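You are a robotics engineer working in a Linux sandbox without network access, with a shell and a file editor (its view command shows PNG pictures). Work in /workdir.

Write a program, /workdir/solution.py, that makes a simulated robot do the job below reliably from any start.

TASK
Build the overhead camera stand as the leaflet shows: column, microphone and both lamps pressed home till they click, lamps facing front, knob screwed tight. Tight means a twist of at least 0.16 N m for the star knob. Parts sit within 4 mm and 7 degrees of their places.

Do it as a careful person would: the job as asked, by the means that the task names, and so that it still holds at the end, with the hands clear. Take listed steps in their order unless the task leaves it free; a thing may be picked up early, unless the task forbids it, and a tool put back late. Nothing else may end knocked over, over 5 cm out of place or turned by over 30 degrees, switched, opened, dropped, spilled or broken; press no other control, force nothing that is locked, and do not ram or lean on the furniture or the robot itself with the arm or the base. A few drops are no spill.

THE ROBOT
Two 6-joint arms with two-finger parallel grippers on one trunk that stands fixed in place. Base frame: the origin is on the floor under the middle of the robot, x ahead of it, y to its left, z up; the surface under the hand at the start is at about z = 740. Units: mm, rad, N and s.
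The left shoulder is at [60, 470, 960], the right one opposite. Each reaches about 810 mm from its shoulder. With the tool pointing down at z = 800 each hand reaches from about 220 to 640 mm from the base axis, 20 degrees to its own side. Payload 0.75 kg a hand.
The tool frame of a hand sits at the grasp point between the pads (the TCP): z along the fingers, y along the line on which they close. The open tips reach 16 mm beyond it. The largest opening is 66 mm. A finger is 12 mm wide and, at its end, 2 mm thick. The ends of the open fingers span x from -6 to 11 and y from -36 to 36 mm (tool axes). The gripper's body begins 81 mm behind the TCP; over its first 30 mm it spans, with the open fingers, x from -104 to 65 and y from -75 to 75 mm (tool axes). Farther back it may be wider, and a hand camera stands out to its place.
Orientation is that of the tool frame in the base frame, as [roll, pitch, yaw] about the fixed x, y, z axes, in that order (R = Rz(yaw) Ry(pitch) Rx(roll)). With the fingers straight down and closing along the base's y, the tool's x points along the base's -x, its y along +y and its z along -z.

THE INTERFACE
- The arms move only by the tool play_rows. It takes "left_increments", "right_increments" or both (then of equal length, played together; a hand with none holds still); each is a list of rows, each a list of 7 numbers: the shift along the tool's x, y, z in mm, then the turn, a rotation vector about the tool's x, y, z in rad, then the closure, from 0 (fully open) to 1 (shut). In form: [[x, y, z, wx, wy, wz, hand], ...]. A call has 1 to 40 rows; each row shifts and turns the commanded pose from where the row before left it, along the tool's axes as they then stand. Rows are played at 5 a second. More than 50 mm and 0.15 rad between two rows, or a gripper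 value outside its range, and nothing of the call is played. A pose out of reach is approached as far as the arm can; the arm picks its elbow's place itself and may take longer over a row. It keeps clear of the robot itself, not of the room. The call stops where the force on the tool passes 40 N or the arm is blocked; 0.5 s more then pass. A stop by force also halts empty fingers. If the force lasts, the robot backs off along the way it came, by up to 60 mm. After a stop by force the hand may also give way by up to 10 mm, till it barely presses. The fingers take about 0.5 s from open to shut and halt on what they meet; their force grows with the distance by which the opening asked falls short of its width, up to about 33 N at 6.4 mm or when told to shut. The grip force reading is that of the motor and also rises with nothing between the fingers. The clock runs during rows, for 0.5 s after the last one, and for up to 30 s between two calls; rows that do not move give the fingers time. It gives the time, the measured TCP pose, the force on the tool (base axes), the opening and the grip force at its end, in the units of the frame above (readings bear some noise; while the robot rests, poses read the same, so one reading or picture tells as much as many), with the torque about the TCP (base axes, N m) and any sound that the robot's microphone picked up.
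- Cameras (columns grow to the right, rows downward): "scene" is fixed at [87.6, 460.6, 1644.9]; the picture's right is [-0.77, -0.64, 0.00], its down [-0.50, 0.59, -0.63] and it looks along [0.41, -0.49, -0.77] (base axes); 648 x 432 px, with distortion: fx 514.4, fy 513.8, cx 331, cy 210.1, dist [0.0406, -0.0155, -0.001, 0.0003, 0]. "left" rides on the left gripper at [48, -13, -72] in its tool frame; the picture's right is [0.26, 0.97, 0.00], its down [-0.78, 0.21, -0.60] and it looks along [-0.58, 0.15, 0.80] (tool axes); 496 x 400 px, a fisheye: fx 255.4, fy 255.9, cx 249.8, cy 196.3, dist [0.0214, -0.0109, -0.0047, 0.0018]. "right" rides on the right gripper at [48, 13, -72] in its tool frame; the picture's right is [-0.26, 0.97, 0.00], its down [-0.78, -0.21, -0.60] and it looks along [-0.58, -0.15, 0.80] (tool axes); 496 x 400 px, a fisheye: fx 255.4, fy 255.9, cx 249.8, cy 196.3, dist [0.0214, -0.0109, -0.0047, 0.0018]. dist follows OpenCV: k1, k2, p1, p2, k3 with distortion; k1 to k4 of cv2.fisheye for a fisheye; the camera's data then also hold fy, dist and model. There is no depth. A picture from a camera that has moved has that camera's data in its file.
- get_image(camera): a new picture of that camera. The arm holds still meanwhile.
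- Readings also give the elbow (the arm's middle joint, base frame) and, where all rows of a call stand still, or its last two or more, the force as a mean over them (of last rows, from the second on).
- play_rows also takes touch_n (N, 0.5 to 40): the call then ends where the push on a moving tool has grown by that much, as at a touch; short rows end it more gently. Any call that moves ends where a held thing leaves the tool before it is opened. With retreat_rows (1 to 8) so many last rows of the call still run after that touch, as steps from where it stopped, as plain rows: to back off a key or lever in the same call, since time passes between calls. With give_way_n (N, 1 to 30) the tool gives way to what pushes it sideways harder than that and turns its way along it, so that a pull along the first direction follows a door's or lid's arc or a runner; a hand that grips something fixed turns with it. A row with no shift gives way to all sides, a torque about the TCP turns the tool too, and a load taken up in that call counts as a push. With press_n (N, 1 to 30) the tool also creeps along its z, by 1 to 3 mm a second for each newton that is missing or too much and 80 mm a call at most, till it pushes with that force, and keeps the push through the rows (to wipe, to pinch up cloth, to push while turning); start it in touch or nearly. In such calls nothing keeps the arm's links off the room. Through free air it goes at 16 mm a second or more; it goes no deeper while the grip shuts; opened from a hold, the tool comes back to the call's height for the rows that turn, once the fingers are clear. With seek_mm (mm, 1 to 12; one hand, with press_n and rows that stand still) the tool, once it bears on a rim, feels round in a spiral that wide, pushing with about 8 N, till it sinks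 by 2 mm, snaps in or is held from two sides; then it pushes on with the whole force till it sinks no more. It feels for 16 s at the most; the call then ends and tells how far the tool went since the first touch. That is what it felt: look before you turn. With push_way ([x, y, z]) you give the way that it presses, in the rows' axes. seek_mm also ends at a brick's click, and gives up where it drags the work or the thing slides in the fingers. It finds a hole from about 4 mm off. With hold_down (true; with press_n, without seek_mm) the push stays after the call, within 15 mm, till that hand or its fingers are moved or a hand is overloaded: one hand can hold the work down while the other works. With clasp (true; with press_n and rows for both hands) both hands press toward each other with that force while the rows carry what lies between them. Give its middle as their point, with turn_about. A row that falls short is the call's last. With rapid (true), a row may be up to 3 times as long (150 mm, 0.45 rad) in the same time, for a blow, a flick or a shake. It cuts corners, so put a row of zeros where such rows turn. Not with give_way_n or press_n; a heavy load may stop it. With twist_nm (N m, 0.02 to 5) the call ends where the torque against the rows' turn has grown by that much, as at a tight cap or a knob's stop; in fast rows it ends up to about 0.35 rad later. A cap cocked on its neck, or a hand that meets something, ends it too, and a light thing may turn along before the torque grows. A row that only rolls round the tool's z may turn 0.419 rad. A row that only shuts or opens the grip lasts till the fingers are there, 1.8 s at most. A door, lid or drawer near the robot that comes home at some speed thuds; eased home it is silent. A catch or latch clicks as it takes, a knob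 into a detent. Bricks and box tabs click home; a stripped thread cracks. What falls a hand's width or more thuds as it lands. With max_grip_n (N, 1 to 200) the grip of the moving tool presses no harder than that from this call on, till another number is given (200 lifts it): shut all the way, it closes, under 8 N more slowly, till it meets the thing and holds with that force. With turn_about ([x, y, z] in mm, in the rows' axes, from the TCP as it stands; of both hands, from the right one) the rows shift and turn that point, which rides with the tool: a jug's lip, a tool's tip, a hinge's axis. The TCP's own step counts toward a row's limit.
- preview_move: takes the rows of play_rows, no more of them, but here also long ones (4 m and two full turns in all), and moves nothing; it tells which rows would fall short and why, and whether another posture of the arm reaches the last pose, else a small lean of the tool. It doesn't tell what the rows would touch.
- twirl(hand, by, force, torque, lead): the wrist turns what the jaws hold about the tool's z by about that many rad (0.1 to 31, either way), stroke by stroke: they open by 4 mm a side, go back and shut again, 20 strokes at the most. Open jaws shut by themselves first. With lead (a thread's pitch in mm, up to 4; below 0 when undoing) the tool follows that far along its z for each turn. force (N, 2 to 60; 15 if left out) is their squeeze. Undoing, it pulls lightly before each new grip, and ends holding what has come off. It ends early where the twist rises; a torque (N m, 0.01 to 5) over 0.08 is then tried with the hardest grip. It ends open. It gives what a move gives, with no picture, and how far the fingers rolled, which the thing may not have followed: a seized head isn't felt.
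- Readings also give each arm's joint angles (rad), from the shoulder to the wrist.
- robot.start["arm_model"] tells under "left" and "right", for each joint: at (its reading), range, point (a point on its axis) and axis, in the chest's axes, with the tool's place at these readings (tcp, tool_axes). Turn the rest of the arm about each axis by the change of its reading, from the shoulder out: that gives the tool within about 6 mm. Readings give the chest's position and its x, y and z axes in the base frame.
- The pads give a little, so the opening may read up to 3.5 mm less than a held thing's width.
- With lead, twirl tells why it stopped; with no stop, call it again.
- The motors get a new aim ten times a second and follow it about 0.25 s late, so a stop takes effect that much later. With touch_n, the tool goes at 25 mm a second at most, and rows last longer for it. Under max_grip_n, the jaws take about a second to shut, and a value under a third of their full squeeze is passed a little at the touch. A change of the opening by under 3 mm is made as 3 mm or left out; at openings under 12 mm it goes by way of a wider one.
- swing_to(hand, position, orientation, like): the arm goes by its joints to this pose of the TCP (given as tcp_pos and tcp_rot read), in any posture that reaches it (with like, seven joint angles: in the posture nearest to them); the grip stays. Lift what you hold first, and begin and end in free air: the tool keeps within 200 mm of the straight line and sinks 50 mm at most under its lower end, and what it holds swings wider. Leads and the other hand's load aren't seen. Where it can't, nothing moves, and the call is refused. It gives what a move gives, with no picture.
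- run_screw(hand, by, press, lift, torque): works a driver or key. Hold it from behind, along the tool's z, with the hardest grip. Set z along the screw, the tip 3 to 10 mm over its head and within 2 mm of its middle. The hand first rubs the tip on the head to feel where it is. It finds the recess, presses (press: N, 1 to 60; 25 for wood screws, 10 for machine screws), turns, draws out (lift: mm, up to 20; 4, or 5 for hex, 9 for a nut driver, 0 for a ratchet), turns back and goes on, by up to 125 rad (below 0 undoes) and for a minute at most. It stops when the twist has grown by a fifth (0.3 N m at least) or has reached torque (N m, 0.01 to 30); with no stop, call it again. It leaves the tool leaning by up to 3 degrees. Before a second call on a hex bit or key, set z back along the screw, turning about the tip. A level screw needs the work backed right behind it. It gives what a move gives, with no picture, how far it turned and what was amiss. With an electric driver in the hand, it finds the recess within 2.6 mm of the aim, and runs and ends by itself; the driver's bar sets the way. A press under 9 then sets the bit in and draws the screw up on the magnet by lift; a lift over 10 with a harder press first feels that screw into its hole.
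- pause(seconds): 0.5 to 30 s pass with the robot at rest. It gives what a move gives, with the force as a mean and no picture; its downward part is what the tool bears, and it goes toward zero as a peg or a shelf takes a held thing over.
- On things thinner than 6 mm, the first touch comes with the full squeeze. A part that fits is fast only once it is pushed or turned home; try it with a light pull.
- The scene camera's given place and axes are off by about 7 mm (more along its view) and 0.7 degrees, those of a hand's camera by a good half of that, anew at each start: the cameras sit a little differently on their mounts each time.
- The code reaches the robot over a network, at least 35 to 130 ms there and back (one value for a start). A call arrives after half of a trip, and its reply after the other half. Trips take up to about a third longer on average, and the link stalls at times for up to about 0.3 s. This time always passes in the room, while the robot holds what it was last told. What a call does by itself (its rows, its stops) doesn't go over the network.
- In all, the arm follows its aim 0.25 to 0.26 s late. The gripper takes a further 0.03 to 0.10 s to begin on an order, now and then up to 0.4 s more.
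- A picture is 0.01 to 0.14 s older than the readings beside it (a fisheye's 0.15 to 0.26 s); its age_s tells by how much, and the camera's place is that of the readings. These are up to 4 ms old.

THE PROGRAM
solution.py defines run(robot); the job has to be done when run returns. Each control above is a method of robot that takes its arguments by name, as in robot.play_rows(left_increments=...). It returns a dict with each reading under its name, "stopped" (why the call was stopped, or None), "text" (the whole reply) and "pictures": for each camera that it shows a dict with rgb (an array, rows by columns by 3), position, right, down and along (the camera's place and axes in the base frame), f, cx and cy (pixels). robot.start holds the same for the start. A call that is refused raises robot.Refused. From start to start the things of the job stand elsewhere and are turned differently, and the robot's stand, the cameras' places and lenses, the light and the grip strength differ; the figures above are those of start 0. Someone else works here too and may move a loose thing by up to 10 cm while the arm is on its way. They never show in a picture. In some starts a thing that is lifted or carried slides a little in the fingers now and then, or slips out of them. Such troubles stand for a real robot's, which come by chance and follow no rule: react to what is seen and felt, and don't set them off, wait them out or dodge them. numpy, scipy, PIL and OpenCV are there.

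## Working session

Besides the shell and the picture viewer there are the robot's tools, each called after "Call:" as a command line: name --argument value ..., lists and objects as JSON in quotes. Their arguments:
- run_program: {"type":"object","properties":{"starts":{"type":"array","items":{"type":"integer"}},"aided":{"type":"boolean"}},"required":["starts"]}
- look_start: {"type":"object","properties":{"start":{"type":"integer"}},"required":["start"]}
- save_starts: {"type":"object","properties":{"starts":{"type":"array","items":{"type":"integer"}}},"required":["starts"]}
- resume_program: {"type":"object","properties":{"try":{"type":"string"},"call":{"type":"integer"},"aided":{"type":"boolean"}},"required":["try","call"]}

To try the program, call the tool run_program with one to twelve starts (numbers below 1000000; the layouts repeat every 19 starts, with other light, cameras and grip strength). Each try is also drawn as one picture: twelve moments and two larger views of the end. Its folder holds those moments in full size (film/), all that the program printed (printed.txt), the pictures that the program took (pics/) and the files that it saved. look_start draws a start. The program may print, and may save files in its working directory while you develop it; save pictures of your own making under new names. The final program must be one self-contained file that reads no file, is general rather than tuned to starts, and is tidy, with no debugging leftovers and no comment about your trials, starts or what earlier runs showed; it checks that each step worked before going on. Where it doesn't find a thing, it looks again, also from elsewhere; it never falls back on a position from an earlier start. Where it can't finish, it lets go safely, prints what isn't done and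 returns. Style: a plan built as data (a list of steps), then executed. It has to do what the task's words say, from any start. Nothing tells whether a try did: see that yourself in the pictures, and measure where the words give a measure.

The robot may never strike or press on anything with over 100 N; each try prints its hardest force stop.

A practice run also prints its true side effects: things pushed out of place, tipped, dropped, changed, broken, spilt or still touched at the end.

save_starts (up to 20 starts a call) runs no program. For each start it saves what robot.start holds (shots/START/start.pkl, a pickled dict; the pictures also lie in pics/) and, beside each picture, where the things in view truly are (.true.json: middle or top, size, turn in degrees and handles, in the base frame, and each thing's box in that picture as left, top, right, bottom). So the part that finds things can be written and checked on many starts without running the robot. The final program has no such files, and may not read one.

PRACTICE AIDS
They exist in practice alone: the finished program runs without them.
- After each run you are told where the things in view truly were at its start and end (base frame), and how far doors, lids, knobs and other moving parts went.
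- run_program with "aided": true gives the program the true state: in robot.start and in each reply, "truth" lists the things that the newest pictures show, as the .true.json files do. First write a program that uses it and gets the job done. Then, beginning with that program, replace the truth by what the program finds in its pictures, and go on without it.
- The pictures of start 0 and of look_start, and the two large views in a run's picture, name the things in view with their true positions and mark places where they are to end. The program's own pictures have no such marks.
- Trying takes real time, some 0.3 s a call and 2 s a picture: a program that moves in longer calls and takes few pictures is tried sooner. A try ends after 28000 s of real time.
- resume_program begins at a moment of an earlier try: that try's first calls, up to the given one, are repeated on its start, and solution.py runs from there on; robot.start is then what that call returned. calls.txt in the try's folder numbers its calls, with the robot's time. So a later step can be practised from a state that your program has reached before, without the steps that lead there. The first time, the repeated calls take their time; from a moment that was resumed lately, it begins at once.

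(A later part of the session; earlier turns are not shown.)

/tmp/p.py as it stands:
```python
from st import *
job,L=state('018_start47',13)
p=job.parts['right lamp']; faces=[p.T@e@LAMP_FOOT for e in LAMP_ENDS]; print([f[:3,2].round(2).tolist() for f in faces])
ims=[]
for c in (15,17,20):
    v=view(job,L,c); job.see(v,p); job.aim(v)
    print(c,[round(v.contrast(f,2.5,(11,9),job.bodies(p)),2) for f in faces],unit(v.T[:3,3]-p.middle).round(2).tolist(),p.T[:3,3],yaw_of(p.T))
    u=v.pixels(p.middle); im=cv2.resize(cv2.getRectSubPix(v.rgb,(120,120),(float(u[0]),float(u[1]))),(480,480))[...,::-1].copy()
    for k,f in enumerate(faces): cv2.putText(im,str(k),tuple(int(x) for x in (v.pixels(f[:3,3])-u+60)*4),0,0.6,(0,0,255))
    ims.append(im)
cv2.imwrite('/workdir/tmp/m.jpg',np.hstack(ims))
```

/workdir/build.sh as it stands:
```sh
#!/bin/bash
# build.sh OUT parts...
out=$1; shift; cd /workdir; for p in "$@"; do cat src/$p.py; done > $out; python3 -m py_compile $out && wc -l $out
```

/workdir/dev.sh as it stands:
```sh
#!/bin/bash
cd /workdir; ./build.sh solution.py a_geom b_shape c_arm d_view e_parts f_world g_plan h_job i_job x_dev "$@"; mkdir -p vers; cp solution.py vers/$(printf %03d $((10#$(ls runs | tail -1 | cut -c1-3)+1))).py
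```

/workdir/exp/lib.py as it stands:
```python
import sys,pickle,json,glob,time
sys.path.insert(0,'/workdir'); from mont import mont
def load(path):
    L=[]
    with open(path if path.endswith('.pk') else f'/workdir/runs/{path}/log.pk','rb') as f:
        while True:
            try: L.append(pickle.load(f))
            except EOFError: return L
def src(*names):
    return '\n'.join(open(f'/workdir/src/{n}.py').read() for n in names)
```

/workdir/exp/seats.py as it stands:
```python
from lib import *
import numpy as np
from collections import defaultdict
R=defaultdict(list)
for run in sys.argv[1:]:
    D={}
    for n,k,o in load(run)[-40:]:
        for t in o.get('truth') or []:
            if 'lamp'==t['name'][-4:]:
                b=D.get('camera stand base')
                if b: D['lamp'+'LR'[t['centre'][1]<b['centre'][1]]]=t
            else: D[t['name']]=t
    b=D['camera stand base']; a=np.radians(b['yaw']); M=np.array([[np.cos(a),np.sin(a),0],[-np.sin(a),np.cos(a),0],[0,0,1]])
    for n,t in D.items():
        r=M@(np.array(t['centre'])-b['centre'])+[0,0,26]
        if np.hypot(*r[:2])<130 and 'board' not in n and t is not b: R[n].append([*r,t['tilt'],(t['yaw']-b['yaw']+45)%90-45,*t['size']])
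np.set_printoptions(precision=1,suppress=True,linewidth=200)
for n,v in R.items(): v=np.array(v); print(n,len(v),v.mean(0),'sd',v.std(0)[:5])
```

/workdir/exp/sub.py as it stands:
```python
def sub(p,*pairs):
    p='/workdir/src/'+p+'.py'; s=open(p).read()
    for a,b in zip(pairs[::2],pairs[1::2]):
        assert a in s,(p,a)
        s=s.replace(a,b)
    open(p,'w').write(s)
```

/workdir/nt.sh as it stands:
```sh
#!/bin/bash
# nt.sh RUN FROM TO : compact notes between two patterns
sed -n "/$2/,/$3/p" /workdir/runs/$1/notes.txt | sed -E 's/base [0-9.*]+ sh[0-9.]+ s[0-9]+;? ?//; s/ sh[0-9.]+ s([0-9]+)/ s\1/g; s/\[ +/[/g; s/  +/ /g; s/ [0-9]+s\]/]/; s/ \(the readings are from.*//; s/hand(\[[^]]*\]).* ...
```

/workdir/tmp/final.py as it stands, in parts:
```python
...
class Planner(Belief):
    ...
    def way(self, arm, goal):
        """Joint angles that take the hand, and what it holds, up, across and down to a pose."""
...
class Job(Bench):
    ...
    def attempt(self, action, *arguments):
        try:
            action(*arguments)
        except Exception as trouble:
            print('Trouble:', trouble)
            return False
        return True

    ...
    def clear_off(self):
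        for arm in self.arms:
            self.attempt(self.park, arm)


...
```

View /workdir/tmp/m.png

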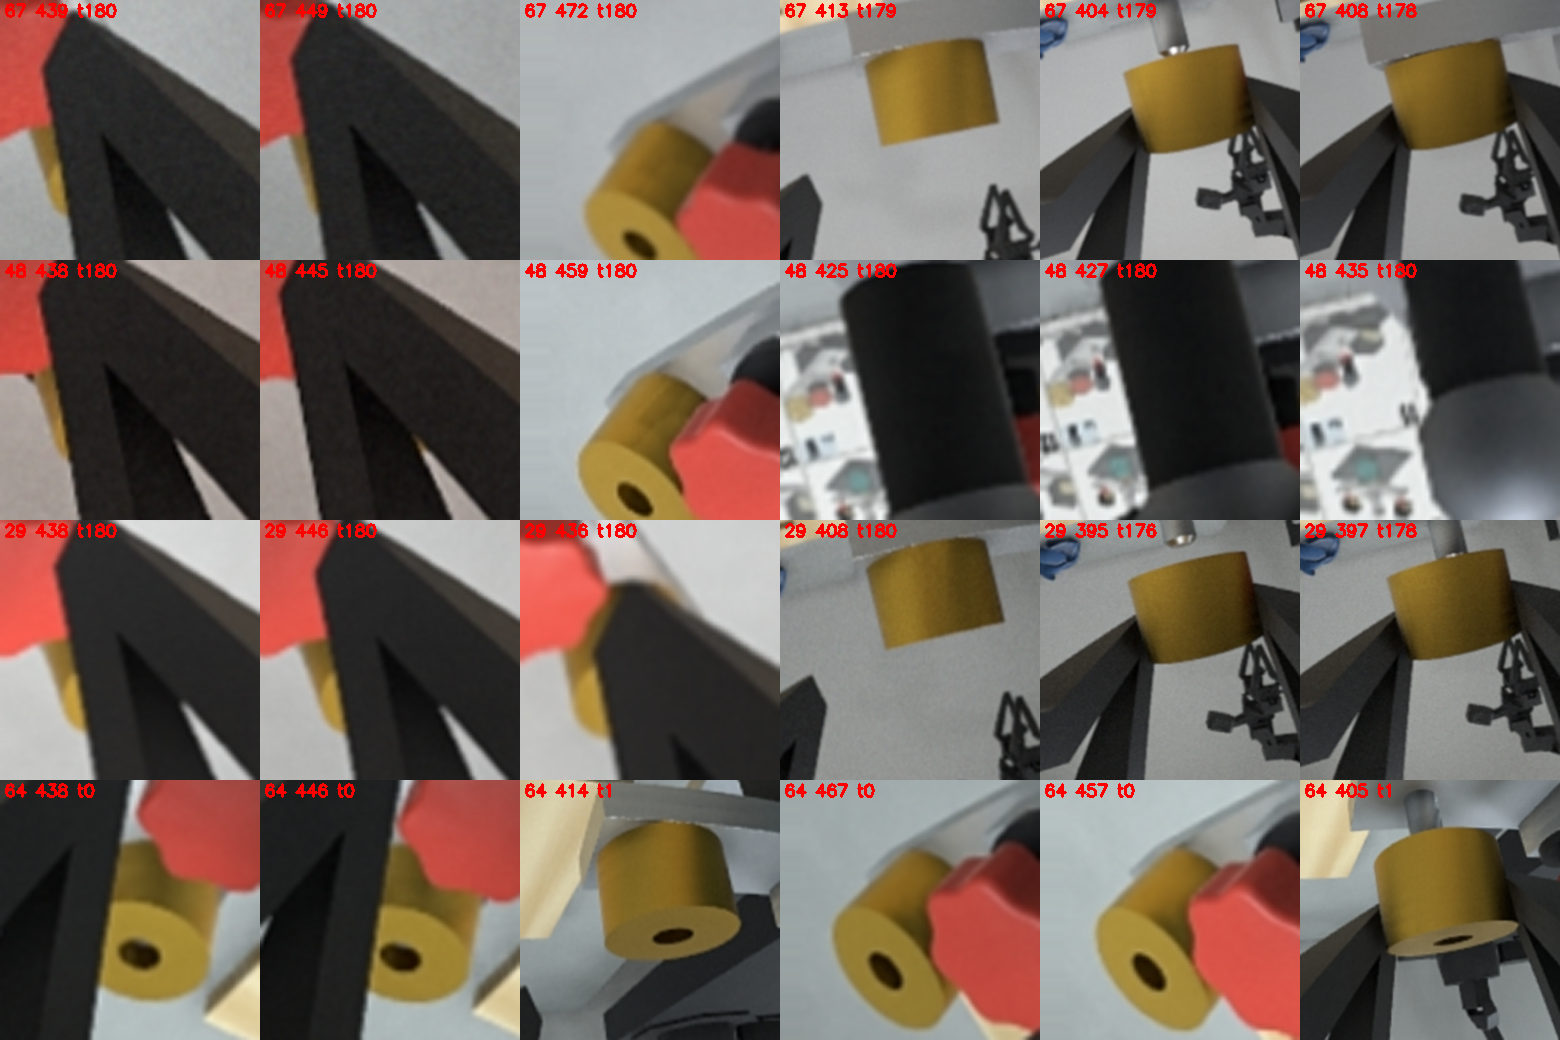

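```bash
cd /workdir; ./nt.sh 029_start71 'site base' 'fit battery' 210 | grep -v "look " | head -30
```

```text
(no output)
```

```bash
cd /workdir; cat nt.sh; awk '/do_site/{p=1} /do_fit battery/{p=0} p' runs/029_start71/notes.txt | grep -v "look " | grep -v "< play_rows *$" | cut -c1-230 | head -40
```

```text
#!/bin/bash
# nt.sh RUN FROM TO : compact notes between two patterns
sed -n "/$2/,/$3/p" /workdir/runs/$1/notes.txt | sed -E 's/base [0-9.*]+ sh[0-9.]+ s[0-9]+;? ?//; s/ sh[0-9.]+ s([0-9]+)/ s\1/g; s/\[ +/[/g; s/  +/ /g; s/ [0-9]+s\]/]/; s/ \(the readings are from.*//; s/hand(\[[^]]*\]).*/h\1/' | cut -c1-${4:-190}
[31 74s]    do_site short [-5.9  6.1  1.5] F [17.6 -3.5 -3.6]
[32 75s]    do_site short [1.2 1.9 0.9] F [  6.3 -11.6  -3.6]
[44 95s] took base right cost 5.1 w39.6 c[ 0 20 36] open55.6 lean 32/32 read w39.8 [517.6 -20.4 740.1] t0.0 y-100.3
[45 98s]    < play_rows stopped in row 12 (right hand): the arm was blocked; the commanded pose is now the measured one
[45 98s]    do_site short [-41.4  33.7   0.1] F [-7.1 -6.4  4.7]
[58 117s] took base right cost 4.8 w39.6 c[ 0 20 36] open55.6 lean 32/32 read w39.8 [489.6 -14.2 740.1] t0.0 y-99.7
[59 120s]    < play_rows stopped in row 12 (right hand): the arm was blocked; the commanded pose is now the measured one
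[59 120s]    do_site short [-43.6  34.2   0.8] F [-5.  -4.9  1.3]
[73 151s] took base left cost 2.2 w39.6 c[ 0 20 36] open55.6 lean 32/32 read w39.8 [464.1  -8.3 740.2] t0.1 y-98.6
[74 154s]    do_site short [-7.2 -6.3  4.3] F [17.9 -6.5 -0.5]
[75 156s]    do_site short [-4.7 -6.8  4.1] F [18.  -3.8 -0.3]
[76 157s]    do_site short [ 1.  -3.   4.3] F [11.6  2.  -5.2]
[88 183s] took base left cost 0.5 w39.6 c[ 0 20 36] open55.6 lean 8/8 read w39.8 [394.1  25.  740.3] t0.0 y-92.0
[89 185s]    do_site short [1.6 2.6 1.3] F [  8.9 -19.4   0. ]
[94 191s] base at [383.9  46.3 740.1] t0.0 y-89.5 [2.9]
```

View /workdir/runs/029_start69/film.png

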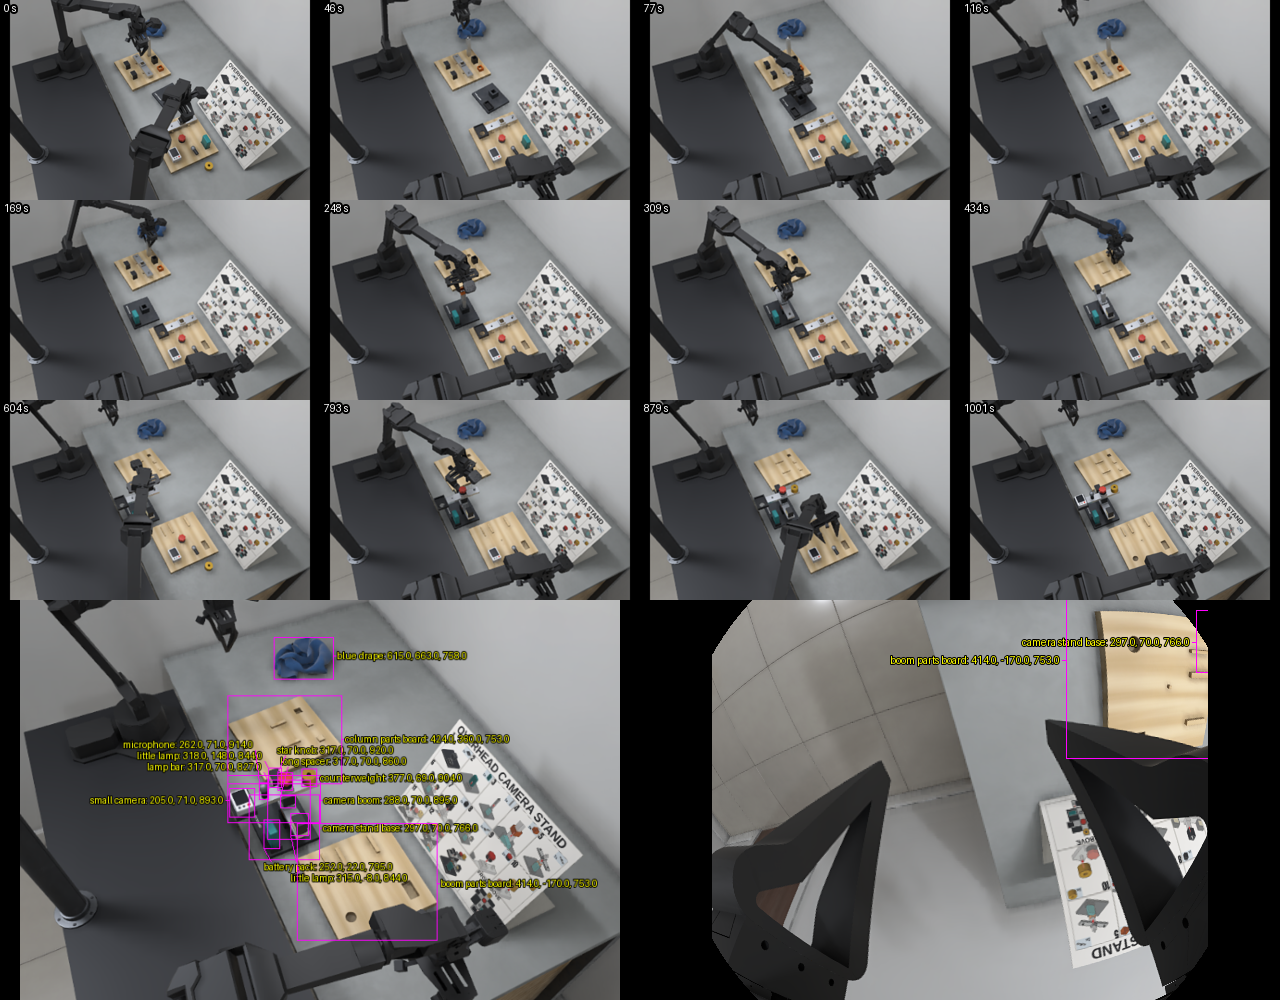

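```bash
cd /workdir/exp; cat > /tmp/e.py <<'E'
from sub import sub
sub('i_job',
"""    def clear_off(self):
        for arm in self.arms:
            self.attempt(self.park, arm)
""","""    def clear_off(self):
        \"\"\"Put down whatever is still held, and take both hands out of the way.\"\"\"
        for _ in range(3):
            if any(arm.load for arm in self.arms):
                self.attempt(self.recover)
        for arm in self.arms:
            self.attempt(self.park, arm)
""")
E
PYTHONPATH=$PYTHONPATH:. python3 /tmp/e.py; cd ..; ./dev.sh; ./build.sh tmp/final.py a_geom b_shape c_arm d_view e_parts f_world g_plan h_job i_job; awk 'length>120' tmp/final.py | wc -l
```

```text
2541 solution.py
2346 tmp/final.py
0
```

Call:
run_program --starts '[79,80,81,82,83,84,85,86,87,88,89,90]' --aided true

```text
start 79: the program ran to its end; ended at 919 s after 449 calls; force stops 0; side effects: none; picture: runs/030_start79/film.png
truly, at the start (base frame, mm): camera stand base middle [503.0, 17.0, 766.0], turned -90.0 degrees; battery pack middle [528.0, -388.0, 777.0], turned 151.0 degrees; short spacer middle [550.0, 210.0, 769.0], turned -90.0 degrees; lamp bar middle [470.0, 280.0, 779.0], turned -90.0 degrees; long spacer middle [623.0, 417.0, 760.0], turned -61.0 degrees; camera boom middle [471.0, -140.0, 781.0], turned -90.0 degrees; counterweight middle [528.0, -293.0, 770.0], turned -63.0 degrees; small camera middle [390.0, -280.0, 766.0], turned -90.0 degrees; square column middle [550.0, 350.0, 824.0], turned -90.0 degrees; little lamp middle [390.0, 325.0, 776.0], turned -90.0 degrees; little lamp middle [390.0, 235.0, 776.0], turned -90.0 degrees; star knob middle [460.0, -220.0, 771.0], turned -90.0 degrees; microphone middle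 [470.0, -295.0, 781.0], turned -90.0 degrees; boom parts board middle [465.0, -220.0, 753.0], turned -90.0 degrees; column parts board middle [465.0, 280.0, 753.0], turned -90.0 degrees
truly, at the end (base frame, mm): camera stand base middle [346.0, 27.0, 766.0], turned -92.0 degrees; battery pack middle [298.0, -20.0, 795.0], turned -92.0 degrees; short spacer middle [366.0, 26.0, 803.0], turned 178.0 degrees; lamp bar middle [366.0, 26.0, 827.0], turned -92.0 degrees; long spacer middle [366.0, 26.0, 860.0], turned 179.0 degrees; camera boom middle [337.0, 27.0, 895.0], turned -92.0 degrees; counterweight middle [425.0, 24.0, 904.0], turned -27.0 degrees; small camera middle [253.0, 30.0, 893.0], turned -92.0 degrees; little lamp middle [368.0, 104.0, 844.0], turned -91.0 degrees; little lamp middle [363.0, -52.0, 844.0], turned -91.0 degrees; star knob middle [366.0, 26.0, 920.0], turned -69.0 degrees; microphone middle [310.0, 28.0, 914.0], turned -47.0 degrees; column parts board middle [465.0, 280.0, 753.0], turned -90.0 degrees; boom parts board middle [465.0, -219.0, 753.0], turned -90.0 degrees; blue drape middle [665.0, 613.0, 758.0], its own corners [[631.0, 626.0, 741.0], [566.0, 553.0, 759.0], [724.0, 601.0, 741.0], [685.0, 697.0, 741.0]], 28% lying open
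All is done.

start 80: the program ran to its end; ended at 1145 s after 540 calls; force stops 0; side effects: none; picture: runs/030_start80/film.png
truly, at the start (base frame, mm): camera stand base middle [510.0, -80.0, 766.0], turned -83.0 degrees; battery pack middle [550.0, -390.0, 781.0], turned -90.0 degrees; short spacer middle [568.0, 126.0, 769.0], turned -83.0 degrees; lamp bar middle [481.0, 187.0, 779.0], turned -83.0 degrees; long spacer middle [560.0, 196.0, 778.0], turned -83.0 degrees; camera boom middle [471.0, -240.0, 781.0], turned -90.0 degrees; counterweight middle [515.0, -463.0, 760.0], turned 107.0 degrees; small camera middle [390.0, -380.0, 766.0], turned -90.0 degrees; square column middle [552.0, 265.0, 824.0], turned -83.0 degrees; little lamp middle [396.0, 222.0, 776.0], turned -83.0 degrees; little lamp middle [406.0, 133.0, 776.0], turned -83.0 degrees; star knob middle [460.0, -320.0, 771.0], turned -90.0 degrees; microphone middle [451.0, -364.0, 768.0], turned 173.0 degrees; boom parts board middle [465.0, -320.0, 753.0], turned -90.0 degrees; column parts board middle [476.0, 186.0, 753.0], turned -83.0 degrees
truly, at the end (base frame, mm): camera stand base middle [344.0, -63.0, 766.0], turned -87.0 degrees; battery pack middle [302.0, -113.0, 795.0], turned -87.0 degrees; short spacer middle [364.0, -62.0, 803.0], turned -87.0 degrees; lamp bar middle [364.0, -62.0, 827.0], turned -87.0 degrees; long spacer middle [364.0, -62.0, 860.0], turned -177.0 degrees; camera boom middle [335.0, -63.0, 895.0], turned -87.0 degrees; counterweight middle [423.0, -59.0, 905.0], turned -151.0 degrees; small camera middle [252.0, -68.0, 892.0], turned -87.0 degrees; square column middle [364.0, -62.0, 838.0], turned -177.0 degrees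; little lamp middle [360.0, 16.0, 844.0], turned -87.0 degrees; little lamp middle [368.0, -140.0, 844.0], turned -87.0 degrees; star knob middle [364.0, -62.0, 920.0], turned -69.0 degrees; microphone middle [308.0, -65.0, 914.0], turned 171.0 degrees; boom parts board middle [465.0, -320.0, 753.0], turned -90.0 degrees; blue drape middle [664.0, 514.0, 758.0], its own corners [[631.0, 527.0, 741.0], [566.0, 453.0, 759.0], [724.0, 502.0, 741.0], [684.0, 597.0, 741.0]], 28% lying open; column parts board middle [476.0, 186.0, 753.0], turned -83.0 degrees
Trouble: lamp bar the lamp bar slipped out
All is done.

start 81: the program ran to its end; ended at 1067 s after 498 calls; force stops 0; side effects: none; picture: runs/030_start81/film.png
truly, at the start (base frame, mm): camera stand base middle [479.0, -48.0, 766.0], turned -92.0 degrees; battery pack middle [513.0, -431.0, 777.0], turned 66.0 degrees; short spacer middle [548.0, 164.0, 769.0], turned -91.0 degrees; lamp bar middle [469.0, 235.0, 779.0], turned -91.0 degrees; long spacer middle [549.0, 234.0, 778.0], turned -91.0 degrees; camera boom middle [421.0, -190.0, 781.0], turned -90.0 degrees; counterweight middle [507.0, -317.0, 770.0], turned -178.0 degrees; small camera middle [340.0, -330.0, 766.0], turned -90.0 degrees; square column middle [550.0, 304.0, 824.0], turned -91.0 degrees; little lamp middle [389.0, 281.0, 776.0], turned -91.0 degrees; little lamp middle [388.0, 191.0, 776.0], turned -91.0 degrees; star knob middle [410.0, -270.0, 771.0], turned -90.0 degrees; microphone middle [435.0, -331.0, 768.0], turned -73.0 degrees; boom parts board middle [415.0, -270.0, 753.0], turned -90.0 degrees; column parts board middle [464.0, 235.0, 753.0], turned -91.0 degrees; leaflet middle [735.0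, -283.0, 873.0], turned -82.0 degrees
truly, at the end (base frame, mm): camera stand base middle [334.0, -33.0, 766.0], turned -89.0 degrees; battery pack middle [290.0, -82.0, 795.0], turned 91.0 degrees; short spacer middle [354.0, -33.0, 803.0], turned -179.0 degrees; lamp bar middle [354.0, -33.0, 827.0], turned -89.0 degrees; long spacer middle [354.0, -33.0, 860.0], turned -179.0 degrees; camera boom middle [325.0, -34.0, 895.0], turned -89.0 degrees; counterweight middle [414.0, -32.0, 904.0], turned -156.0 degrees; small camera middle [242.0, -36.0, 893.0], turned -89.0 degrees; square column middle [354.0, -33.0, 838.0], turned -179.0 degrees; little lamp middle [353.0, 45.0, 844.0], turned -90.0 degrees; little lamp middle [355.0, -111.0, 844.0], turned -90.0 degrees; star knob middle [354.0, -33.0, 920.0], turned -69.0 degrees; microphone middle [299.0, -34.0, 914.0], turned -153.0 degrees; boom parts board middle [415.0, -270.0, 753.0], turned -90.0 degrees; blue drape middle [615.0, 563.0, 758.0], its own corners [[581.0, 576.0, 741.0], [516.0, 503.0, 759.0], [674.0, 551.0, 741.0], [635.0, 647.0, 741.0]], 28% lying open; column parts board middle [464.0, 235.0, 753.0], turned -91.0 degrees
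All is done.

start 82: the program ran to its end; ended at 1009 s after 476 calls; force stops 0; side effects: none; picture: runs/030_start82/film.png
truly, at the start (base frame, mm): camera stand base middle [523.0, -67.0, 766.0], turned -95.0 degrees; battery pack middle [481.0, -488.0, 777.0], turned -2.0 degrees; short spacer middle [563.0, 121.0, 769.0], turned -102.0 degrees; lamp bar middle [498.0, 206.0, 779.0], turned -102.0 degrees; long spacer middle [577.0, 190.0, 778.0], turned -102.0 degrees; camera boom middle [471.0, -240.0, 781.0], turned -90.0 degrees; counterweight middle [564.0, -473.0, 752.0], turned 131.0 degrees; small camera middle [390.0, -380.0, 766.0], turned -90.0 degrees; square column middle [591.0, 258.0, 824.0], turned -102.0 degrees; little lamp middle [429.0, 266.0, 776.0], turned -102.0 degrees; little lamp middle [411.0, 178.0, 776.0], turned -102.0 degrees; star knob middle [460.0, -320.0, 771.0], turned -90.0 degrees; microphone middle [483.0, -387.0, 768.0], turned 115.0 degrees; boom parts board middle [465.0, -320.0, 753.0], turned -90.0 degrees; column parts board middle [493.0, 207.0, 753.0], turned -102.0 degrees
truly, at the end (base frame, mm): camera stand base middle [351.0, -43.0, 766.0], turned -89.0 degrees; battery pack middle [307.0, -92.0, 795.0], turned 92.0 degrees; short spacer middle [372.0, -42.0, 803.0], turned -179.0 degrees; lamp bar middle [372.0, -42.0, 827.0], turned -89.0 degrees; long spacer middle [372.0, -42.0, 860.0], turned -179.0 degrees; camera boom middle [342.0, -43.0, 895.0], turned -88.0 degrees; counterweight middle [431.0, -41.0, 904.0], turned 100.0 degrees; small camera middle [259.0, -46.0, 893.0], turned -88.0 degrees; square column middle [371.0, -43.0, 838.0], turned -179.0 degrees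; little lamp middle [370.0, 36.0, 844.0], turned -89.0 degrees; little lamp middle [373.0, -120.0, 844.0], turned -89.0 degrees; star knob middle [371.0, -43.0, 920.0], turned -68.0 degrees; microphone middle [316.0, -44.0, 915.0], turned -119.0 degrees; boom parts board middle [464.0, -321.0, 753.0], turned -90.0 degrees; blue drape middle [665.0, 513.0, 758.0], its own corners [[631.0, 526.0, 741.0], [566.0, 453.0, 759.0], [724.0, 501.0, 741.0], [685.0, 597.0, 741.0]], 28% lying open; column parts board middle [493.0, 207.0, 753.0], turned -102.0 degrees
All is done.

start 83: the program ran to its end; ended at 938 s after 462 calls; force stops 0; side effects: none; picture: runs/030_start83/film.png
truly, at the start (base frame, mm): camera stand base middle [470.0, -139.0, 766.0], turned -83.0 degrees; battery pack middle [500.0, -440.0, 781.0], turned -90.0 degrees; short spacer middle [536.0, 65.0, 769.0], turned -93.0 degrees; lamp bar middle [460.0, 139.0, 779.0], turned -93.0 degrees; long spacer middle [540.0, 135.0, 778.0], turned -93.0 degrees; camera boom middle [421.0, -290.0, 781.0], turned -90.0 degrees; counterweight middle [484.0, -528.0, 757.0], turned 159.0 degrees; small camera middle [340.0, -430.0, 766.0], turned -90.0 degrees; square column middle [543.0, 205.0, 824.0], turned -93.0 degrees; little lamp middle [382.0, 187.0, 776.0], turned -93.0 degrees; little lamp middle [378.0, 97.0, 776.0], turned -93.0 degrees; star knob middle [410.0, -370.0, 771.0], turned -90.0 degrees; microphone middle [419.0, -417.0, 768.0], turned -27.0 degrees; boom parts board middle [415.0, -370.0, 753.0], turned -90.0 degrees; column parts board middle [455.0, 139.0, 753.0], turned -93.0 degrees; leaflet middle [736.0, -398.0, 873.0], turned -70.0 degrees
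truly, at the end (base frame, mm): camera stand base middle [301.0, -103.0, 766.0], turned -84.0 degrees; battery pack middle [261.0, -155.0, 795.0], turned -84.0 degrees; short spacer middle [321.0, -100.0, 803.0], turned -174.0 degrees; lamp bar middle [321.0, -100.0, 827.0], turned -84.0 degrees; long spacer middle [321.0, -101.0, 860.0], turned -174.0 degrees; camera boom middle [292.0, -103.0, 895.0], turned -84.0 degrees; counterweight middle [380.0, -95.0, 904.0], turned -1.0 degrees; small camera middle [210.0, -112.0, 892.0], turned -84.0 degrees; square column middle [321.0, -100.0, 838.0], turned -175.0 degrees; little lamp middle [313.0, -23.0, 844.0], turned -84.0 degrees; little lamp middle [329.0, -178.0, 844.0], turned -84.0 degrees; star knob middle [321.0, -100.0, 920.0], turned -63.0 degrees; microphone middle [266.0, -106.0, 914.0], turned 112.0 degrees; boom parts board middle [414.0, -370.0, 753.0], turned -90.0 degrees; blue drape middle [615.0, 463.0, 758.0], its own corners [[581.0, 476.0, 741.0], [516.0, 403.0, 759.0], [674.0, 451.0, 741.0], [635.0, 547.0, 741.0]], 28% lying open
All is done.

start 84: the program ran to its end; ended at 918 s after 460 calls; force stops 0; side effects: none; picture: runs/030_start84/film.png
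truly, at the start (base frame, mm): camera stand base middle [476.0, 24.0, 766.0], turned -101.0 degrees; battery pack middle [500.0, -290.0, 781.0], turned -90.0 degrees; short spacer middle [535.0, 440.0, 751.0], turned -1.0 degrees; lamp bar middle [461.0, 277.0, 779.0], turned -87.0 degrees; long spacer middle [541.0, 280.0, 778.0], turned -87.0 degrees; camera boom middle [421.0, -140.0, 781.0], turned -90.0 degrees; counterweight middle [358.0, -371.0, 757.0], turned 180.0 degrees; small camera middle [340.0, -280.0, 766.0], turned -90.0 degrees; square column middle [538.0, 350.0, 824.0], turned -87.0 degrees; little lamp middle [379.0, 318.0, 776.0], turned -87.0 degrees; little lamp middle [383.0, 228.0, 776.0], turned -87.0 degrees; star knob middle [410.0, -220.0, 771.0], turned -90.0 degrees; microphone middle [406.0, -283.0, 768.0], turned -139.0 degrees; boom parts board middle [415.0, -220.0, 753.0], turned -90.0 degrees; column parts board middle [456.0, 276.0, 753.0], turned -87.0 degrees; leaflet middle [744.0, -194.0, 873.0], turned -98.0 degrees
truly, at the end (base frame, mm): camera stand base middle [351.0, 38.0, 766.0], turned -94.0 degrees; battery pack middle [302.0, -7.0, 795.0], turned -94.0 degrees; short spacer middle [371.0, 37.0, 803.0], turned -3.0 degrees; lamp bar middle [371.0, 37.0, 827.0], turned -94.0 degrees; long spacer middle [371.0, 37.0, 860.0], turned -94.0 degrees; camera boom middle [342.0, 39.0, 895.0], turned -94.0 degrees; counterweight middle [430.0, 32.0, 905.0], turned -24.0 degrees; small camera middle [259.0, 44.0, 892.0], turned -95.0 degrees; little lamp middle [376.0, 115.0, 844.0], turned -93.0 degrees; little lamp middle [366.0, -40.0, 844.0], turned -93.0 degrees; star knob middle [371.0, 37.0, 920.0], turned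 -83.0 degrees; microphone middle [315.0, 41.0, 914.0], turned -73.0 degrees; column parts board middle [456.0, 276.0, 753.0], turned -87.0 degrees; boom parts board middle [415.0, -220.0, 753.0], turned -90.0 degrees; blue drape middle [615.0, 613.0, 758.0], its own corners [[581.0, 626.0, 741.0], [516.0, 553.0, 759.0], [674.0, 601.0, 741.0], [635.0, 697.0, 741.0]], 28% lying open
All is done.

start 85: the program ran to its end; ended at 996 s after 477 calls; force stops 0; side effects: none; picture: runs/030_start85/film.png
truly, at the start (base frame, mm): camera stand base middle [443.0, -30.0, 766.0], turned -106.0 degrees; battery pack middle [500.0, -340.0, 781.0], turned -90.0 degrees; short spacer middle [532.0, 185.0, 769.0], turned -81.0 degrees; lamp bar middle [441.0, 241.0, 779.0], turned -81.0 degrees; long spacer middle [520.0, 254.0, 778.0], turned -81.0 degrees; camera boom middle [421.0, -190.0, 781.0], turned -90.0 degrees; counterweight middle [319.0, -412.0, 760.0], turned -55.0 degrees; small camera middle [340.0, -330.0, 766.0], turned -90.0 degrees; square column middle [509.0, 323.0, 824.0], turned -81.0 degrees; little lamp middle [355.0, 272.0, 776.0], turned -81.0 degrees; little lamp middle [370.0, 184.0, 776.0], turned -81.0 degrees; star knob middle [410.0, -270.0, 771.0], turned -90.0 degrees; microphone middle [436.0, -327.0, 768.0], turned -159.0 degrees; boom parts board middle [415.0, -270.0, 753.0], turned -90.0 degrees; leaflet middle [690.0, -227.0, 873.0], turned -90.0 degrees; column parts board middle [436.0, 240.0, 753.0], turned -81.0 degrees
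truly, at the end (base frame, mm): camera stand base middle [323.0, -21.0, 766.0], turned -98.0 degrees; battery pack middle [271.0, -61.0, 795.0], turned -98.0 degrees; short spacer middle [344.0, -23.0, 803.0], turned -98.0 degrees; lamp bar middle [343.0, -23.0, 827.0], turned -98.0 degrees; long spacer middle [343.0, -24.0, 860.0], turned 171.0 degrees; camera boom middle [314.0, -19.0, 895.0], turned -99.0 degrees; counterweight middle [402.0, -32.0, 904.0], turned 45.0 degrees; small camera middle [233.0, -6.0, 893.0], turned -99.0 degrees; little lamp middle [355.0, 54.0, 844.0], turned -98.0 degrees; little lamp middle [332.0, -100.0, 844.0], turned -98.0 degrees; star knob middle [343.0, -24.0, 920.0], turned -78.0 degrees; microphone middle [289.0, -15.0, 915.0], turned -107.0 degrees; boom parts board middle [415.0, -270.0, 753.0], turned -90.0 degrees; column parts board middle [436.0, 240.0, 753.0], turned -81.0 degrees; blue drape middle [615.0, 563.0, 758.0], its own corners [[581.0, 576.0, 741.0], [516.0, 503.0, 759.0], [674.0, 551.0, 741.0], [635.0, 647.0, 741.0]], 28% lying open
All is done.

start 86: the program ran to its end; ended at 976 s after 469 calls; force stops 0; side effects: none; picture: runs/030_start86/film.png
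truly, at the start (base frame, mm): camera stand base middle [548.0, -14.0, 766.0], turned -107.0 degrees; battery pack middle [620.0, -436.0, 777.0], turned 171.0 degrees; short spacer middle [647.0, 209.0, 769.0], turned -92.0 degrees; lamp bar middle [570.0, 282.0, 779.0], turned -92.0 degrees; long spacer middle [650.0, 279.0, 778.0], turned -92.0 degrees; camera boom middle [509.0, -190.0, 781.0], turned -90.0 degrees; counterweight middle [342.0, -376.0, 757.0], turned 88.0 degrees; small camera middle [427.0, -329.0, 766.0], turned -90.0 degrees; square column middle [653.0, 349.0, 824.0], turned -92.0 degrees; little lamp middle [492.0, 330.0, 776.0], turned -92.0 degrees; little lamp middle [488.0, 240.0, 776.0], turned -92.0 degrees; star knob middle [497.0, -270.0, 771.0], turned -90.0 degrees; microphone middle [515.0, -333.0, 768.0], turned 163.0 degrees; column parts board middle [565.0, 282.0, 753.0], turned -92.0 degrees; boom parts board middle [502.0, -270.0, 753.0], turned -90.0 degrees
truly, at the end (base frame, mm): camera stand base middle [370.0, 48.0, 766.0], turned -90.0 degrees; battery pack middle [326.0, 0.0, 795.0], turned -89.0 degrees; lamp bar middle [390.0, 48.0, 827.0], turned -90.0 degrees; long spacer middle [391.0, 47.0, 860.0], turned 180.0 degrees; camera boom middle [362.0, 48.0, 895.0], turned -91.0 degrees; counterweight middle [450.0, 46.0, 904.0], turned -100.0 degrees; small camera middle [279.0, 49.0, 893.0], turned -91.0 degrees; little lamp middle [390.0, 126.0, 844.0], turned -90.0 degrees; little lamp middle [390.0, -30.0, 844.0], turned -90.0 degrees; star knob middle [390.0, 48.0, 920.0], turned -83.0 degrees; microphone middle [336.0, 48.0, 914.0], turned -56.0 degrees; boom parts board middle [503.0, -270.0, 753.0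], turned -90.0 degrees; column parts board middle [565.0, 282.0, 753.0], turned -92.0 degrees
All is done.

start 87: the program ran to its end; ended at 1042 s after 490 calls; force stops 0; side effects: none; picture: runs/030_start87/film.png
truly, at the start (base frame, mm): camera stand base middle [478.0, 73.0, 766.0], turned -102.0 degrees; battery pack middle [414.0, -337.0, 777.0], turned 6.0 degrees; short spacer middle [543.0, 314.0, 769.0], turned -82.0 degrees; lamp bar middle [454.0, 372.0, 779.0], turned -82.0 degrees; long spacer middle [533.0, 383.0, 778.0], turned -82.0 degrees; camera boom middle [421.0, -90.0, 781.0], turned -90.0 degrees; counterweight middle [342.0, -313.0, 760.0], turned 123.0 degrees; small camera middle [340.0, -230.0, 766.0], turned -90.0 degrees; square column middle [523.0, 452.0, 824.0], turned -82.0 degrees; little lamp middle [369.0, 405.0, 776.0], turned -82.0 degrees; little lamp middle [381.0, 316.0, 776.0], turned -82.0 degrees; star knob middle [410.0, -170.0, 771.0], turned -90.0 degrees; microphone middle [420.0, -245.0, 781.0], turned -90.0 degrees; boom parts board middle [415.0, -170.0, 753.0], turned -90.0 degrees; column parts board middle [449.0, 371.0, 753.0], turned -82.0 degrees; leaflet middle [677.0, -263.0, 873.0], turned -95.0 degrees
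truly, at the end (base frame, mm): camera stand base middle [298.0, 61.0, 766.0], turned -91.0 degrees; battery pack middle [252.0, 14.0, 795.0], turned 90.0 degrees; short spacer middle [318.0, 61.0, 803.0], turned 179.0 degrees; lamp bar middle [318.0, 61.0, 827.0], turned -91.0 degrees; long spacer middle [318.0, 61.0, 860.0], turned 179.0 degrees; camera boom middle [289.0, 61.0, 895.0], turned -91.0 degrees; counterweight middle [377.0, 59.0, 904.0], turned -57.0 degrees; small camera middle [205.0, 64.0, 893.0], turned -91.0 degrees; little lamp middle [319.0, 139.0, 844.0], turned -90.0 degrees; little lamp middle [317.0, -17.0, 844.0], turned -91.0 degrees; star knob middle [318.0, 61.0, 920.0], turned -69.0 degrees; microphone middle [263.0, 62.0, 914.0], turned -61.0 degrees; column parts board middle [449.0, 371.0, 753.0], turned -82.0 degrees; blue drape middle [615.0, 663.0, 758.0], its own corners [[581.0, 676.0, 741.0], [516.0, 603.0, 759.0], [674.0, 651.0, 741.0], [635.0, 747.0, 741.0]], 28% lying open; boom parts board middle [415.0, -170.0, 753.0], turned -90.0 degrees
All is done.

start 88: the program ran to its end; ended at 915 s after 467 calls; force stops 0; side effects: none; picture: runs/030_start88/film.png
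truly, at the start (base frame, mm): camera stand base middle [478.0, 91.0, 766.0], turned -81.0 degrees; battery pack middle [500.0, -240.0, 781.0], turned -90.0 degrees; short spacer middle [515.0, 297.0, 769.0], turned -85.0 degrees; lamp bar middle [429.0, 360.0, 779.0], turned -85.0 degrees; long spacer middle [509.0, 367.0, 778.0], turned -85.0 degrees; camera boom middle [421.0, -90.0, 781.0], turned -90.0 degrees; counterweight middle [459.0, -339.0, 752.0], turned -123.0 degrees; small camera middle [340.0, -230.0, 766.0], turned -90.0 degrees; square column middle [503.0, 437.0, 824.0], turned -85.0 degrees; little lamp middle [346.0, 398.0, 776.0], turned -85.0 degrees; little lamp middle [354.0, 309.0, 776.0], turned -85.0 degrees; star knob middle [410.0, -170.0, 771.0], turned -90.0 degrees; microphone middle [436.0, -248.0, 768.0], turned -84.0 degrees; boom parts board middle [415.0, -170.0, 753.0], turned -90.0 degrees; column parts board middle [424.0, 360.0, 753.0], turned -85.0 degrees; leaflet middle [692.0, -209.0, 873.0], turned -90.0 degrees
truly, at the end (base frame, mm): camera stand base middle [308.0, 70.0, 766.0], turned -90.0 degrees; battery pack middle [263.0, 22.0, 795.0], turned -90.0 degrees; short spacer middle [329.0, 70.0, 803.0], turned 180.0 degrees; lamp bar middle [329.0, 70.0, 827.0], turned -90.0 degrees; long spacer middle [329.0, 70.0, 860.0], turned 180.0 degrees; camera boom middle [299.0, 70.0, 895.0], turned -90.0 degrees; counterweight middle [388.0, 70.0, 905.0], turned -111.0 degrees; small camera middle [216.0, 70.0, 892.0], turned -90.0 degrees; little lamp middle [329.0, 148.0, 844.0], turned -90.0 degrees; little lamp middle [328.0, -8.0, 844.0], turned -90.0 degrees; star knob middle [328.0, 70.0, 920.0], turned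 -84.0 degrees; microphone middle [273.0, 70.0, 914.0], turned -117.0 degrees; column parts board middle [424.0, 360.0, 753.0], turned -85.0 degrees; blue drape middle [614.0, 664.0, 758.0], its own corners [[581.0, 677.0, 741.0], [516.0, 603.0, 759.0], [674.0, 652.0, 741.0], [634.0, 747.0, 741.0]], 28% lying open; boom parts board middle [414.0, -170.0, 753.0], turned -90.0 degrees
All is done.

start 89: the program ran to its end; ended at 911 s after 462 calls; force stops 0; side effects: none; picture: runs/030_start89/film.png
truly, at the start (base frame, mm): camera stand base middle [467.0, 69.0, 766.0], turned -83.0 degrees; battery pack middle [453.0, -338.0, 777.0], turned -122.0 degrees; short spacer middle [525.0, 289.0, 769.0], turned -98.0 degrees; lamp bar middle [455.0, 369.0, 779.0], turned -98.0 degrees; long spacer middle [534.0, 358.0, 778.0], turned -98.0 degrees; camera boom middle [421.0, -90.0, 781.0], turned -90.0 degrees; counterweight middle [350.0, -327.0, 752.0], turned -150.0 degrees; small camera middle [340.0, -230.0, 766.0], turned -90.0 degrees; square column middle [544.0, 428.0, 824.0], turned -98.0 degrees; little lamp middle [382.0, 424.0, 776.0], turned -98.0 degrees; little lamp middle [370.0, 335.0, 776.0], turned -98.0 degrees; star knob middle [410.0, -170.0, 771.0], turned -90.0 degrees; microphone middle [438.0, -214.0, 768.0], turned -4.0 degrees; column parts board middle [450.0, 369.0, 753.0], turned -98.0 degrees; boom parts board middle [415.0, -170.0, 753.0], turned -90.0 degrees; blue drape middle [614.0, 664.0, 758.0], its own corners [[581.0, 677.0, 741.0], [516.0, 603.0, 759.0], [674.0, 652.0, 741.0], [634.0, 747.0, 741.0]], 28% lying open
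truly, at the end (base frame, mm): camera stand base middle [297.0, 57.0, 766.0], turned -91.0 degrees; battery pack middle [251.0, 10.0, 795.0], turned -91.0 degrees; short spacer middle [317.0, 57.0, 803.0], turned 179.0 degrees; lamp bar middle [317.0, 57.0, 827.0], turned -91.0 degrees; long spacer middle [317.0, 57.0, 860.0], turned 179.0 degrees; camera boom middle [288.0, 57.0, 895.0], turned -91.0 degrees; counterweight middle [377.0, 55.0, 904.0], turned -159.0 degrees; small camera middle [205.0, 57.0, 893.0], turned -91.0 degrees; little lamp middle [318.0, 135.0, 844.0], turned -92.0 degrees; little lamp middle [316.0, -21.0, 844.0], turned -90.0 degrees; star knob middle [317.0, 57.0, 920.0], turned -73.0 degrees; microphone middle [262.0, 57.0, 914.0], turned -101.0 degrees; column parts board middle [450.0, 370.0, 753.0], turned -98.0 degrees; blue drape middle [614.0, 664.0, 758.0], its own corners [[581.0, 677.0, 741.0], [516.0, 603.0, 759.0], [674.0, 652.0, 741.0], [634.0, 747.0, 741.0]], 28% lying open; boom parts board middle [415.0, -170.0, 753.0], turned -90.0 degrees
All is done.

start 90: the program ran to its end; ended at 1127 s after 541 calls; force stops 0; side effects: none; picture: runs/030_start90/film.png
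truly, at the start (base frame, mm): camera stand base middle [550.0, -35.0, 766.0], turned -95.0 degrees; battery pack middle [615.0, -437.0, 777.0], turned -51.0 degrees; short spacer middle [642.0, 189.0, 769.0], turned -92.0 degrees; lamp bar middle [563.0, 261.0, 779.0], turned -92.0 degrees; long spacer middle [643.0, 259.0, 778.0], turned -92.0 degrees; camera boom middle [521.0, -190.0, 781.0], turned -90.0 degrees; counterweight middle [603.0, -282.0, 770.0], turned -104.0 degrees; small camera middle [440.0, -330.0, 766.0], turned -90.0 degrees; square column middle [645.0, 329.0, 824.0], turned -92.0 degrees; little lamp middle [485.0, 308.0, 776.0], turned -92.0 degrees; little lamp middle [482.0, 218.0, 776.0], turned -92.0 degrees; star knob middle [510.0, -270.0, 771.0], turned -90.0 degrees; microphone middle [524.0, -333.0, 768.0], turned 178.0 degrees; column parts board middle [558.0, 261.0, 753.0], turned -92.0 degrees; boom parts board middle [515.0, -270.0, 753.0], turned -90.0 degrees
truly, at the end (base frame, mm): camera stand base middle [385.0, -50.0, 766.0], turned -92.0 degrees; battery pack middle [338.0, -97.0, 795.0], turned 87.0 degrees; short spacer middle [405.0, -51.0, 803.0], turned 177.0 degrees; lamp bar middle [405.0, -50.0, 827.0], turned -92.0 degrees; long spacer middle [405.0, -50.0, 860.0], turned 178.0 degrees; camera boom middle [376.0, -49.0, 895.0], turned -92.0 degrees; square column middle [405.0, -51.0, 838.0], turned 178.0 degrees; little lamp middle [408.0, 28.0, 844.0], turned -92.0 degrees; little lamp middle [402.0, -128.0, 844.0], turned -92.0 degrees; star knob middle [405.0, -51.0, 920.0], turned -57.0 degrees; microphone middle [350.0, -48.0, 914.0], turned 166.0 degrees; boom parts board middle [515.0, -270.0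, 753.0], turned -90.0 degrees; column parts board middle [558.0, 261.0, 753.0], turned -91.0 degrees
All is done.
```

View /workdir/runs/030_start90/film.png

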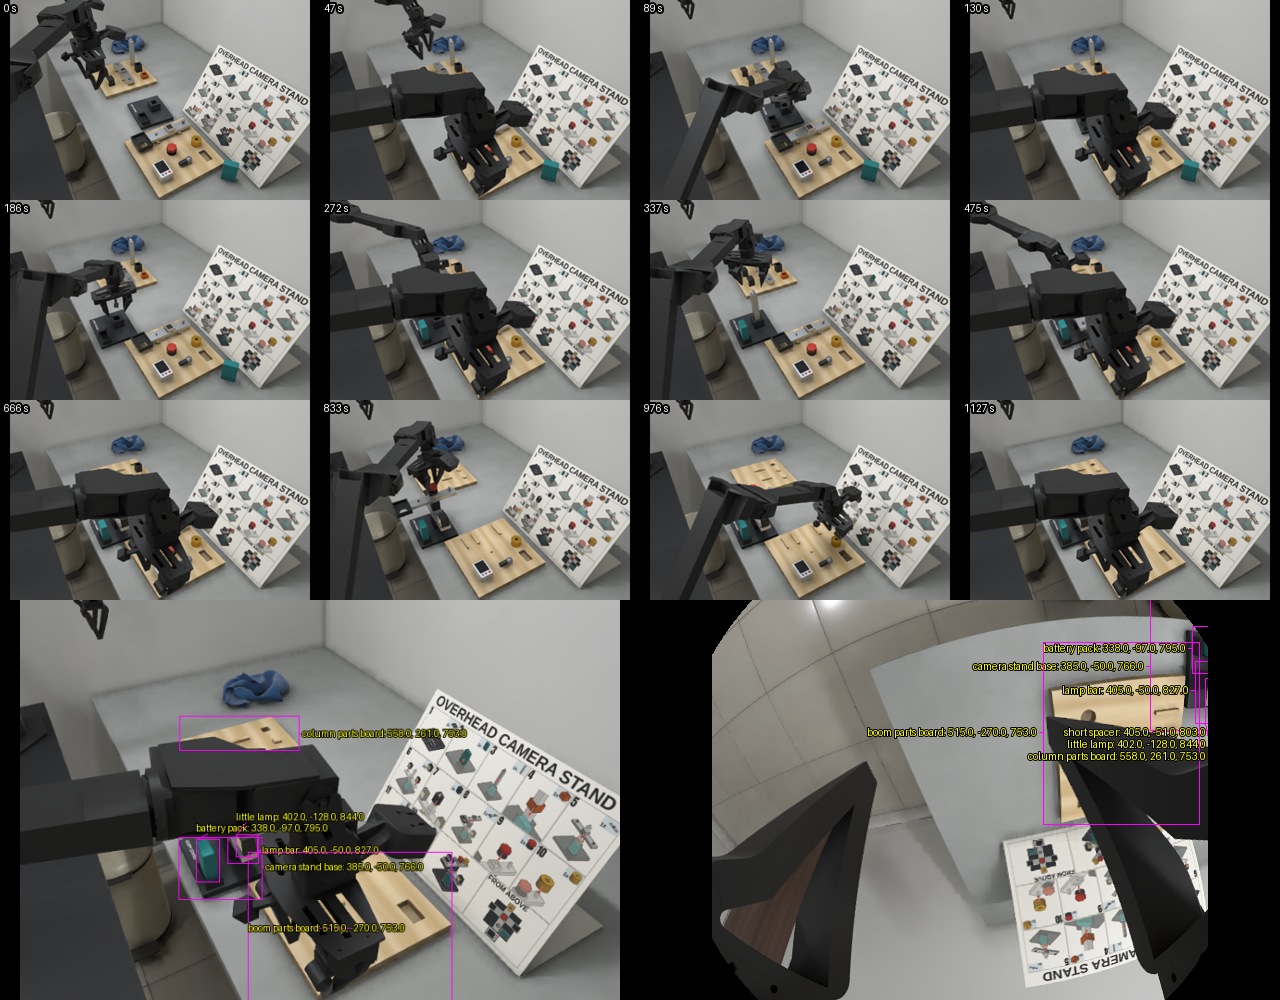

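```bash
cd /workdir/exp; python3 summ.py 030 2>&1 | cut -c1-260; grep -c pop ../runs/030_*/notes.txt | grep -v ':0'; python3 seats.py $(cd ../runs; ls -d 030_start*) | cut -c1-220 | tail -30; tail -8 ../runs/030_start90/notes.txt | cut -c1-200
```

```text
start79 fit knob@271(40s conf0.44)
start80 fit lamp bar@162(19s stop1 left1 TROUBLE:the lamp bar slipped out ); fit lamp bar@172(74s search1); fit right lamp@239(205s took2 search1)
start81 find base@0(46s bel1); fit left lamp@161(110s search1); fit right lamp@212(137s took2); fit knob@315(36s conf0.4)
start82 fit lamp bar@136(68s stir4); fit right lamp@197(134s took2)
start83 
start84 
start85 find base@0(80s search1)
start86 fit battery@54(46s err2.1); fit microphone@403(48s conf0.33)
start87 fit left lamp@162(123s search1); fit long spacer@254(47s conf0.48); fit knob@303(39s conf0.45); press microphone@451(32s conf0.42)
start88 
start89 fit long spacer@229(45s conf0.44); fit boom@253(51s stand0.51 err2.9); fit microphone@402(46s conf0.33); press microphone@425(29s conf0.47)
start90 site base@22(151s took5 stop2); fit column@121(64s stir3); fit right lamp@250(133s took2)
battery pack 12 [ 48.  -45.2  55.    0.    0.2  44.   22.   75. ] sd [0.5 0.6 0.  0.  0.6]
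short spacer 12 [-0.1 20.4 63.   0.   0.  30.  30.  22. ] sd [0.5 0.5 0.  0.  0.4]
lamp bar 12 [ -0.3  20.2  87.    0.    0.  194.   36.   26. ] sd [0.4 0.4 0.  0.  0. ]
long spacer 12 [ -0.   20.3 120.    0.    0.   30.   30.   40. ] sd [0.5 0.4 0.  0.  0.4]
camera boom 12 [ -0.2  -8.9 155.    0.3  -0.1  70.  218.   30. ] sd [0.5 0.3 0.  0.5 0.5]
counterweight 12 [  0.3  79.6 164.2  15.3   0.2  36.   36.   24. ] sd [ 0.7  0.4  0.4 49.7 22.3]
small camera 12 [  0.  -92.  152.7   0.3  -0.2  60.   42.   39. ] sd [1.1 0.6 0.5 0.5 0.6]
square column 12 [ -0.   20.   98.    0.   -0.1  20.   20.  160. ] sd [0.4 0.1 0.  0.  0.3]
lampL 12 [-78.3  20.1 104.    0.    0.1  36.   28.   36. ] sd [0.4 0.6 0.  0.  0.6]
lampR 12 [ 77.7  20.1 104.    0.    0.2  36.   28.   36. ] sd [0.5 0.3 0.  0.  0.6]
star knob 12 [ -0.   20.  180.    0.   18.5  36.   36.   27. ] sd [0.4 0.1 0.  0.  7.5]
microphone 12 [ -0.1 -35.2 174.2   0.3  -1.5  21.   21.   46. ] sd [ 0.5  0.6  0.4  0.5 25. ]
[531 1109s] look r stand 0.82; camera 0.84*0.93 s0 miss[ 0.6 -0.2 16.1] t0.2 y0.2 ERR[1.2 0.  1.8] tt1/0 h[4.  0.2 8.3]; boom 0.76*0.99 s0
[532 1112s]    work_in short [0.4 1.1 0. ] F [1.1 1.1 1.1] miss [ 1.2 -0.4  4. ]
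[534 1113s] look r stand 0.83; camera 0.81*0.93 s0 miss[ 0.8 -0.6  3.4] t0.3 y0.1 ERR[0.5 0.5 0.9] tt1/0 h[4.  0.2 8.3]; boom 0.87*0.94 s1
[539 1119s] look r stand 0.85; boom 0.82*0.95 s1
[539 1119s]   choose camera 0.72 at[ 0.6 -0.8  1. ] t0.3 y-0.0
[539 1119s] == park cpu 149
[540 1121s] == park cpu 149
[541 1127s] END
```

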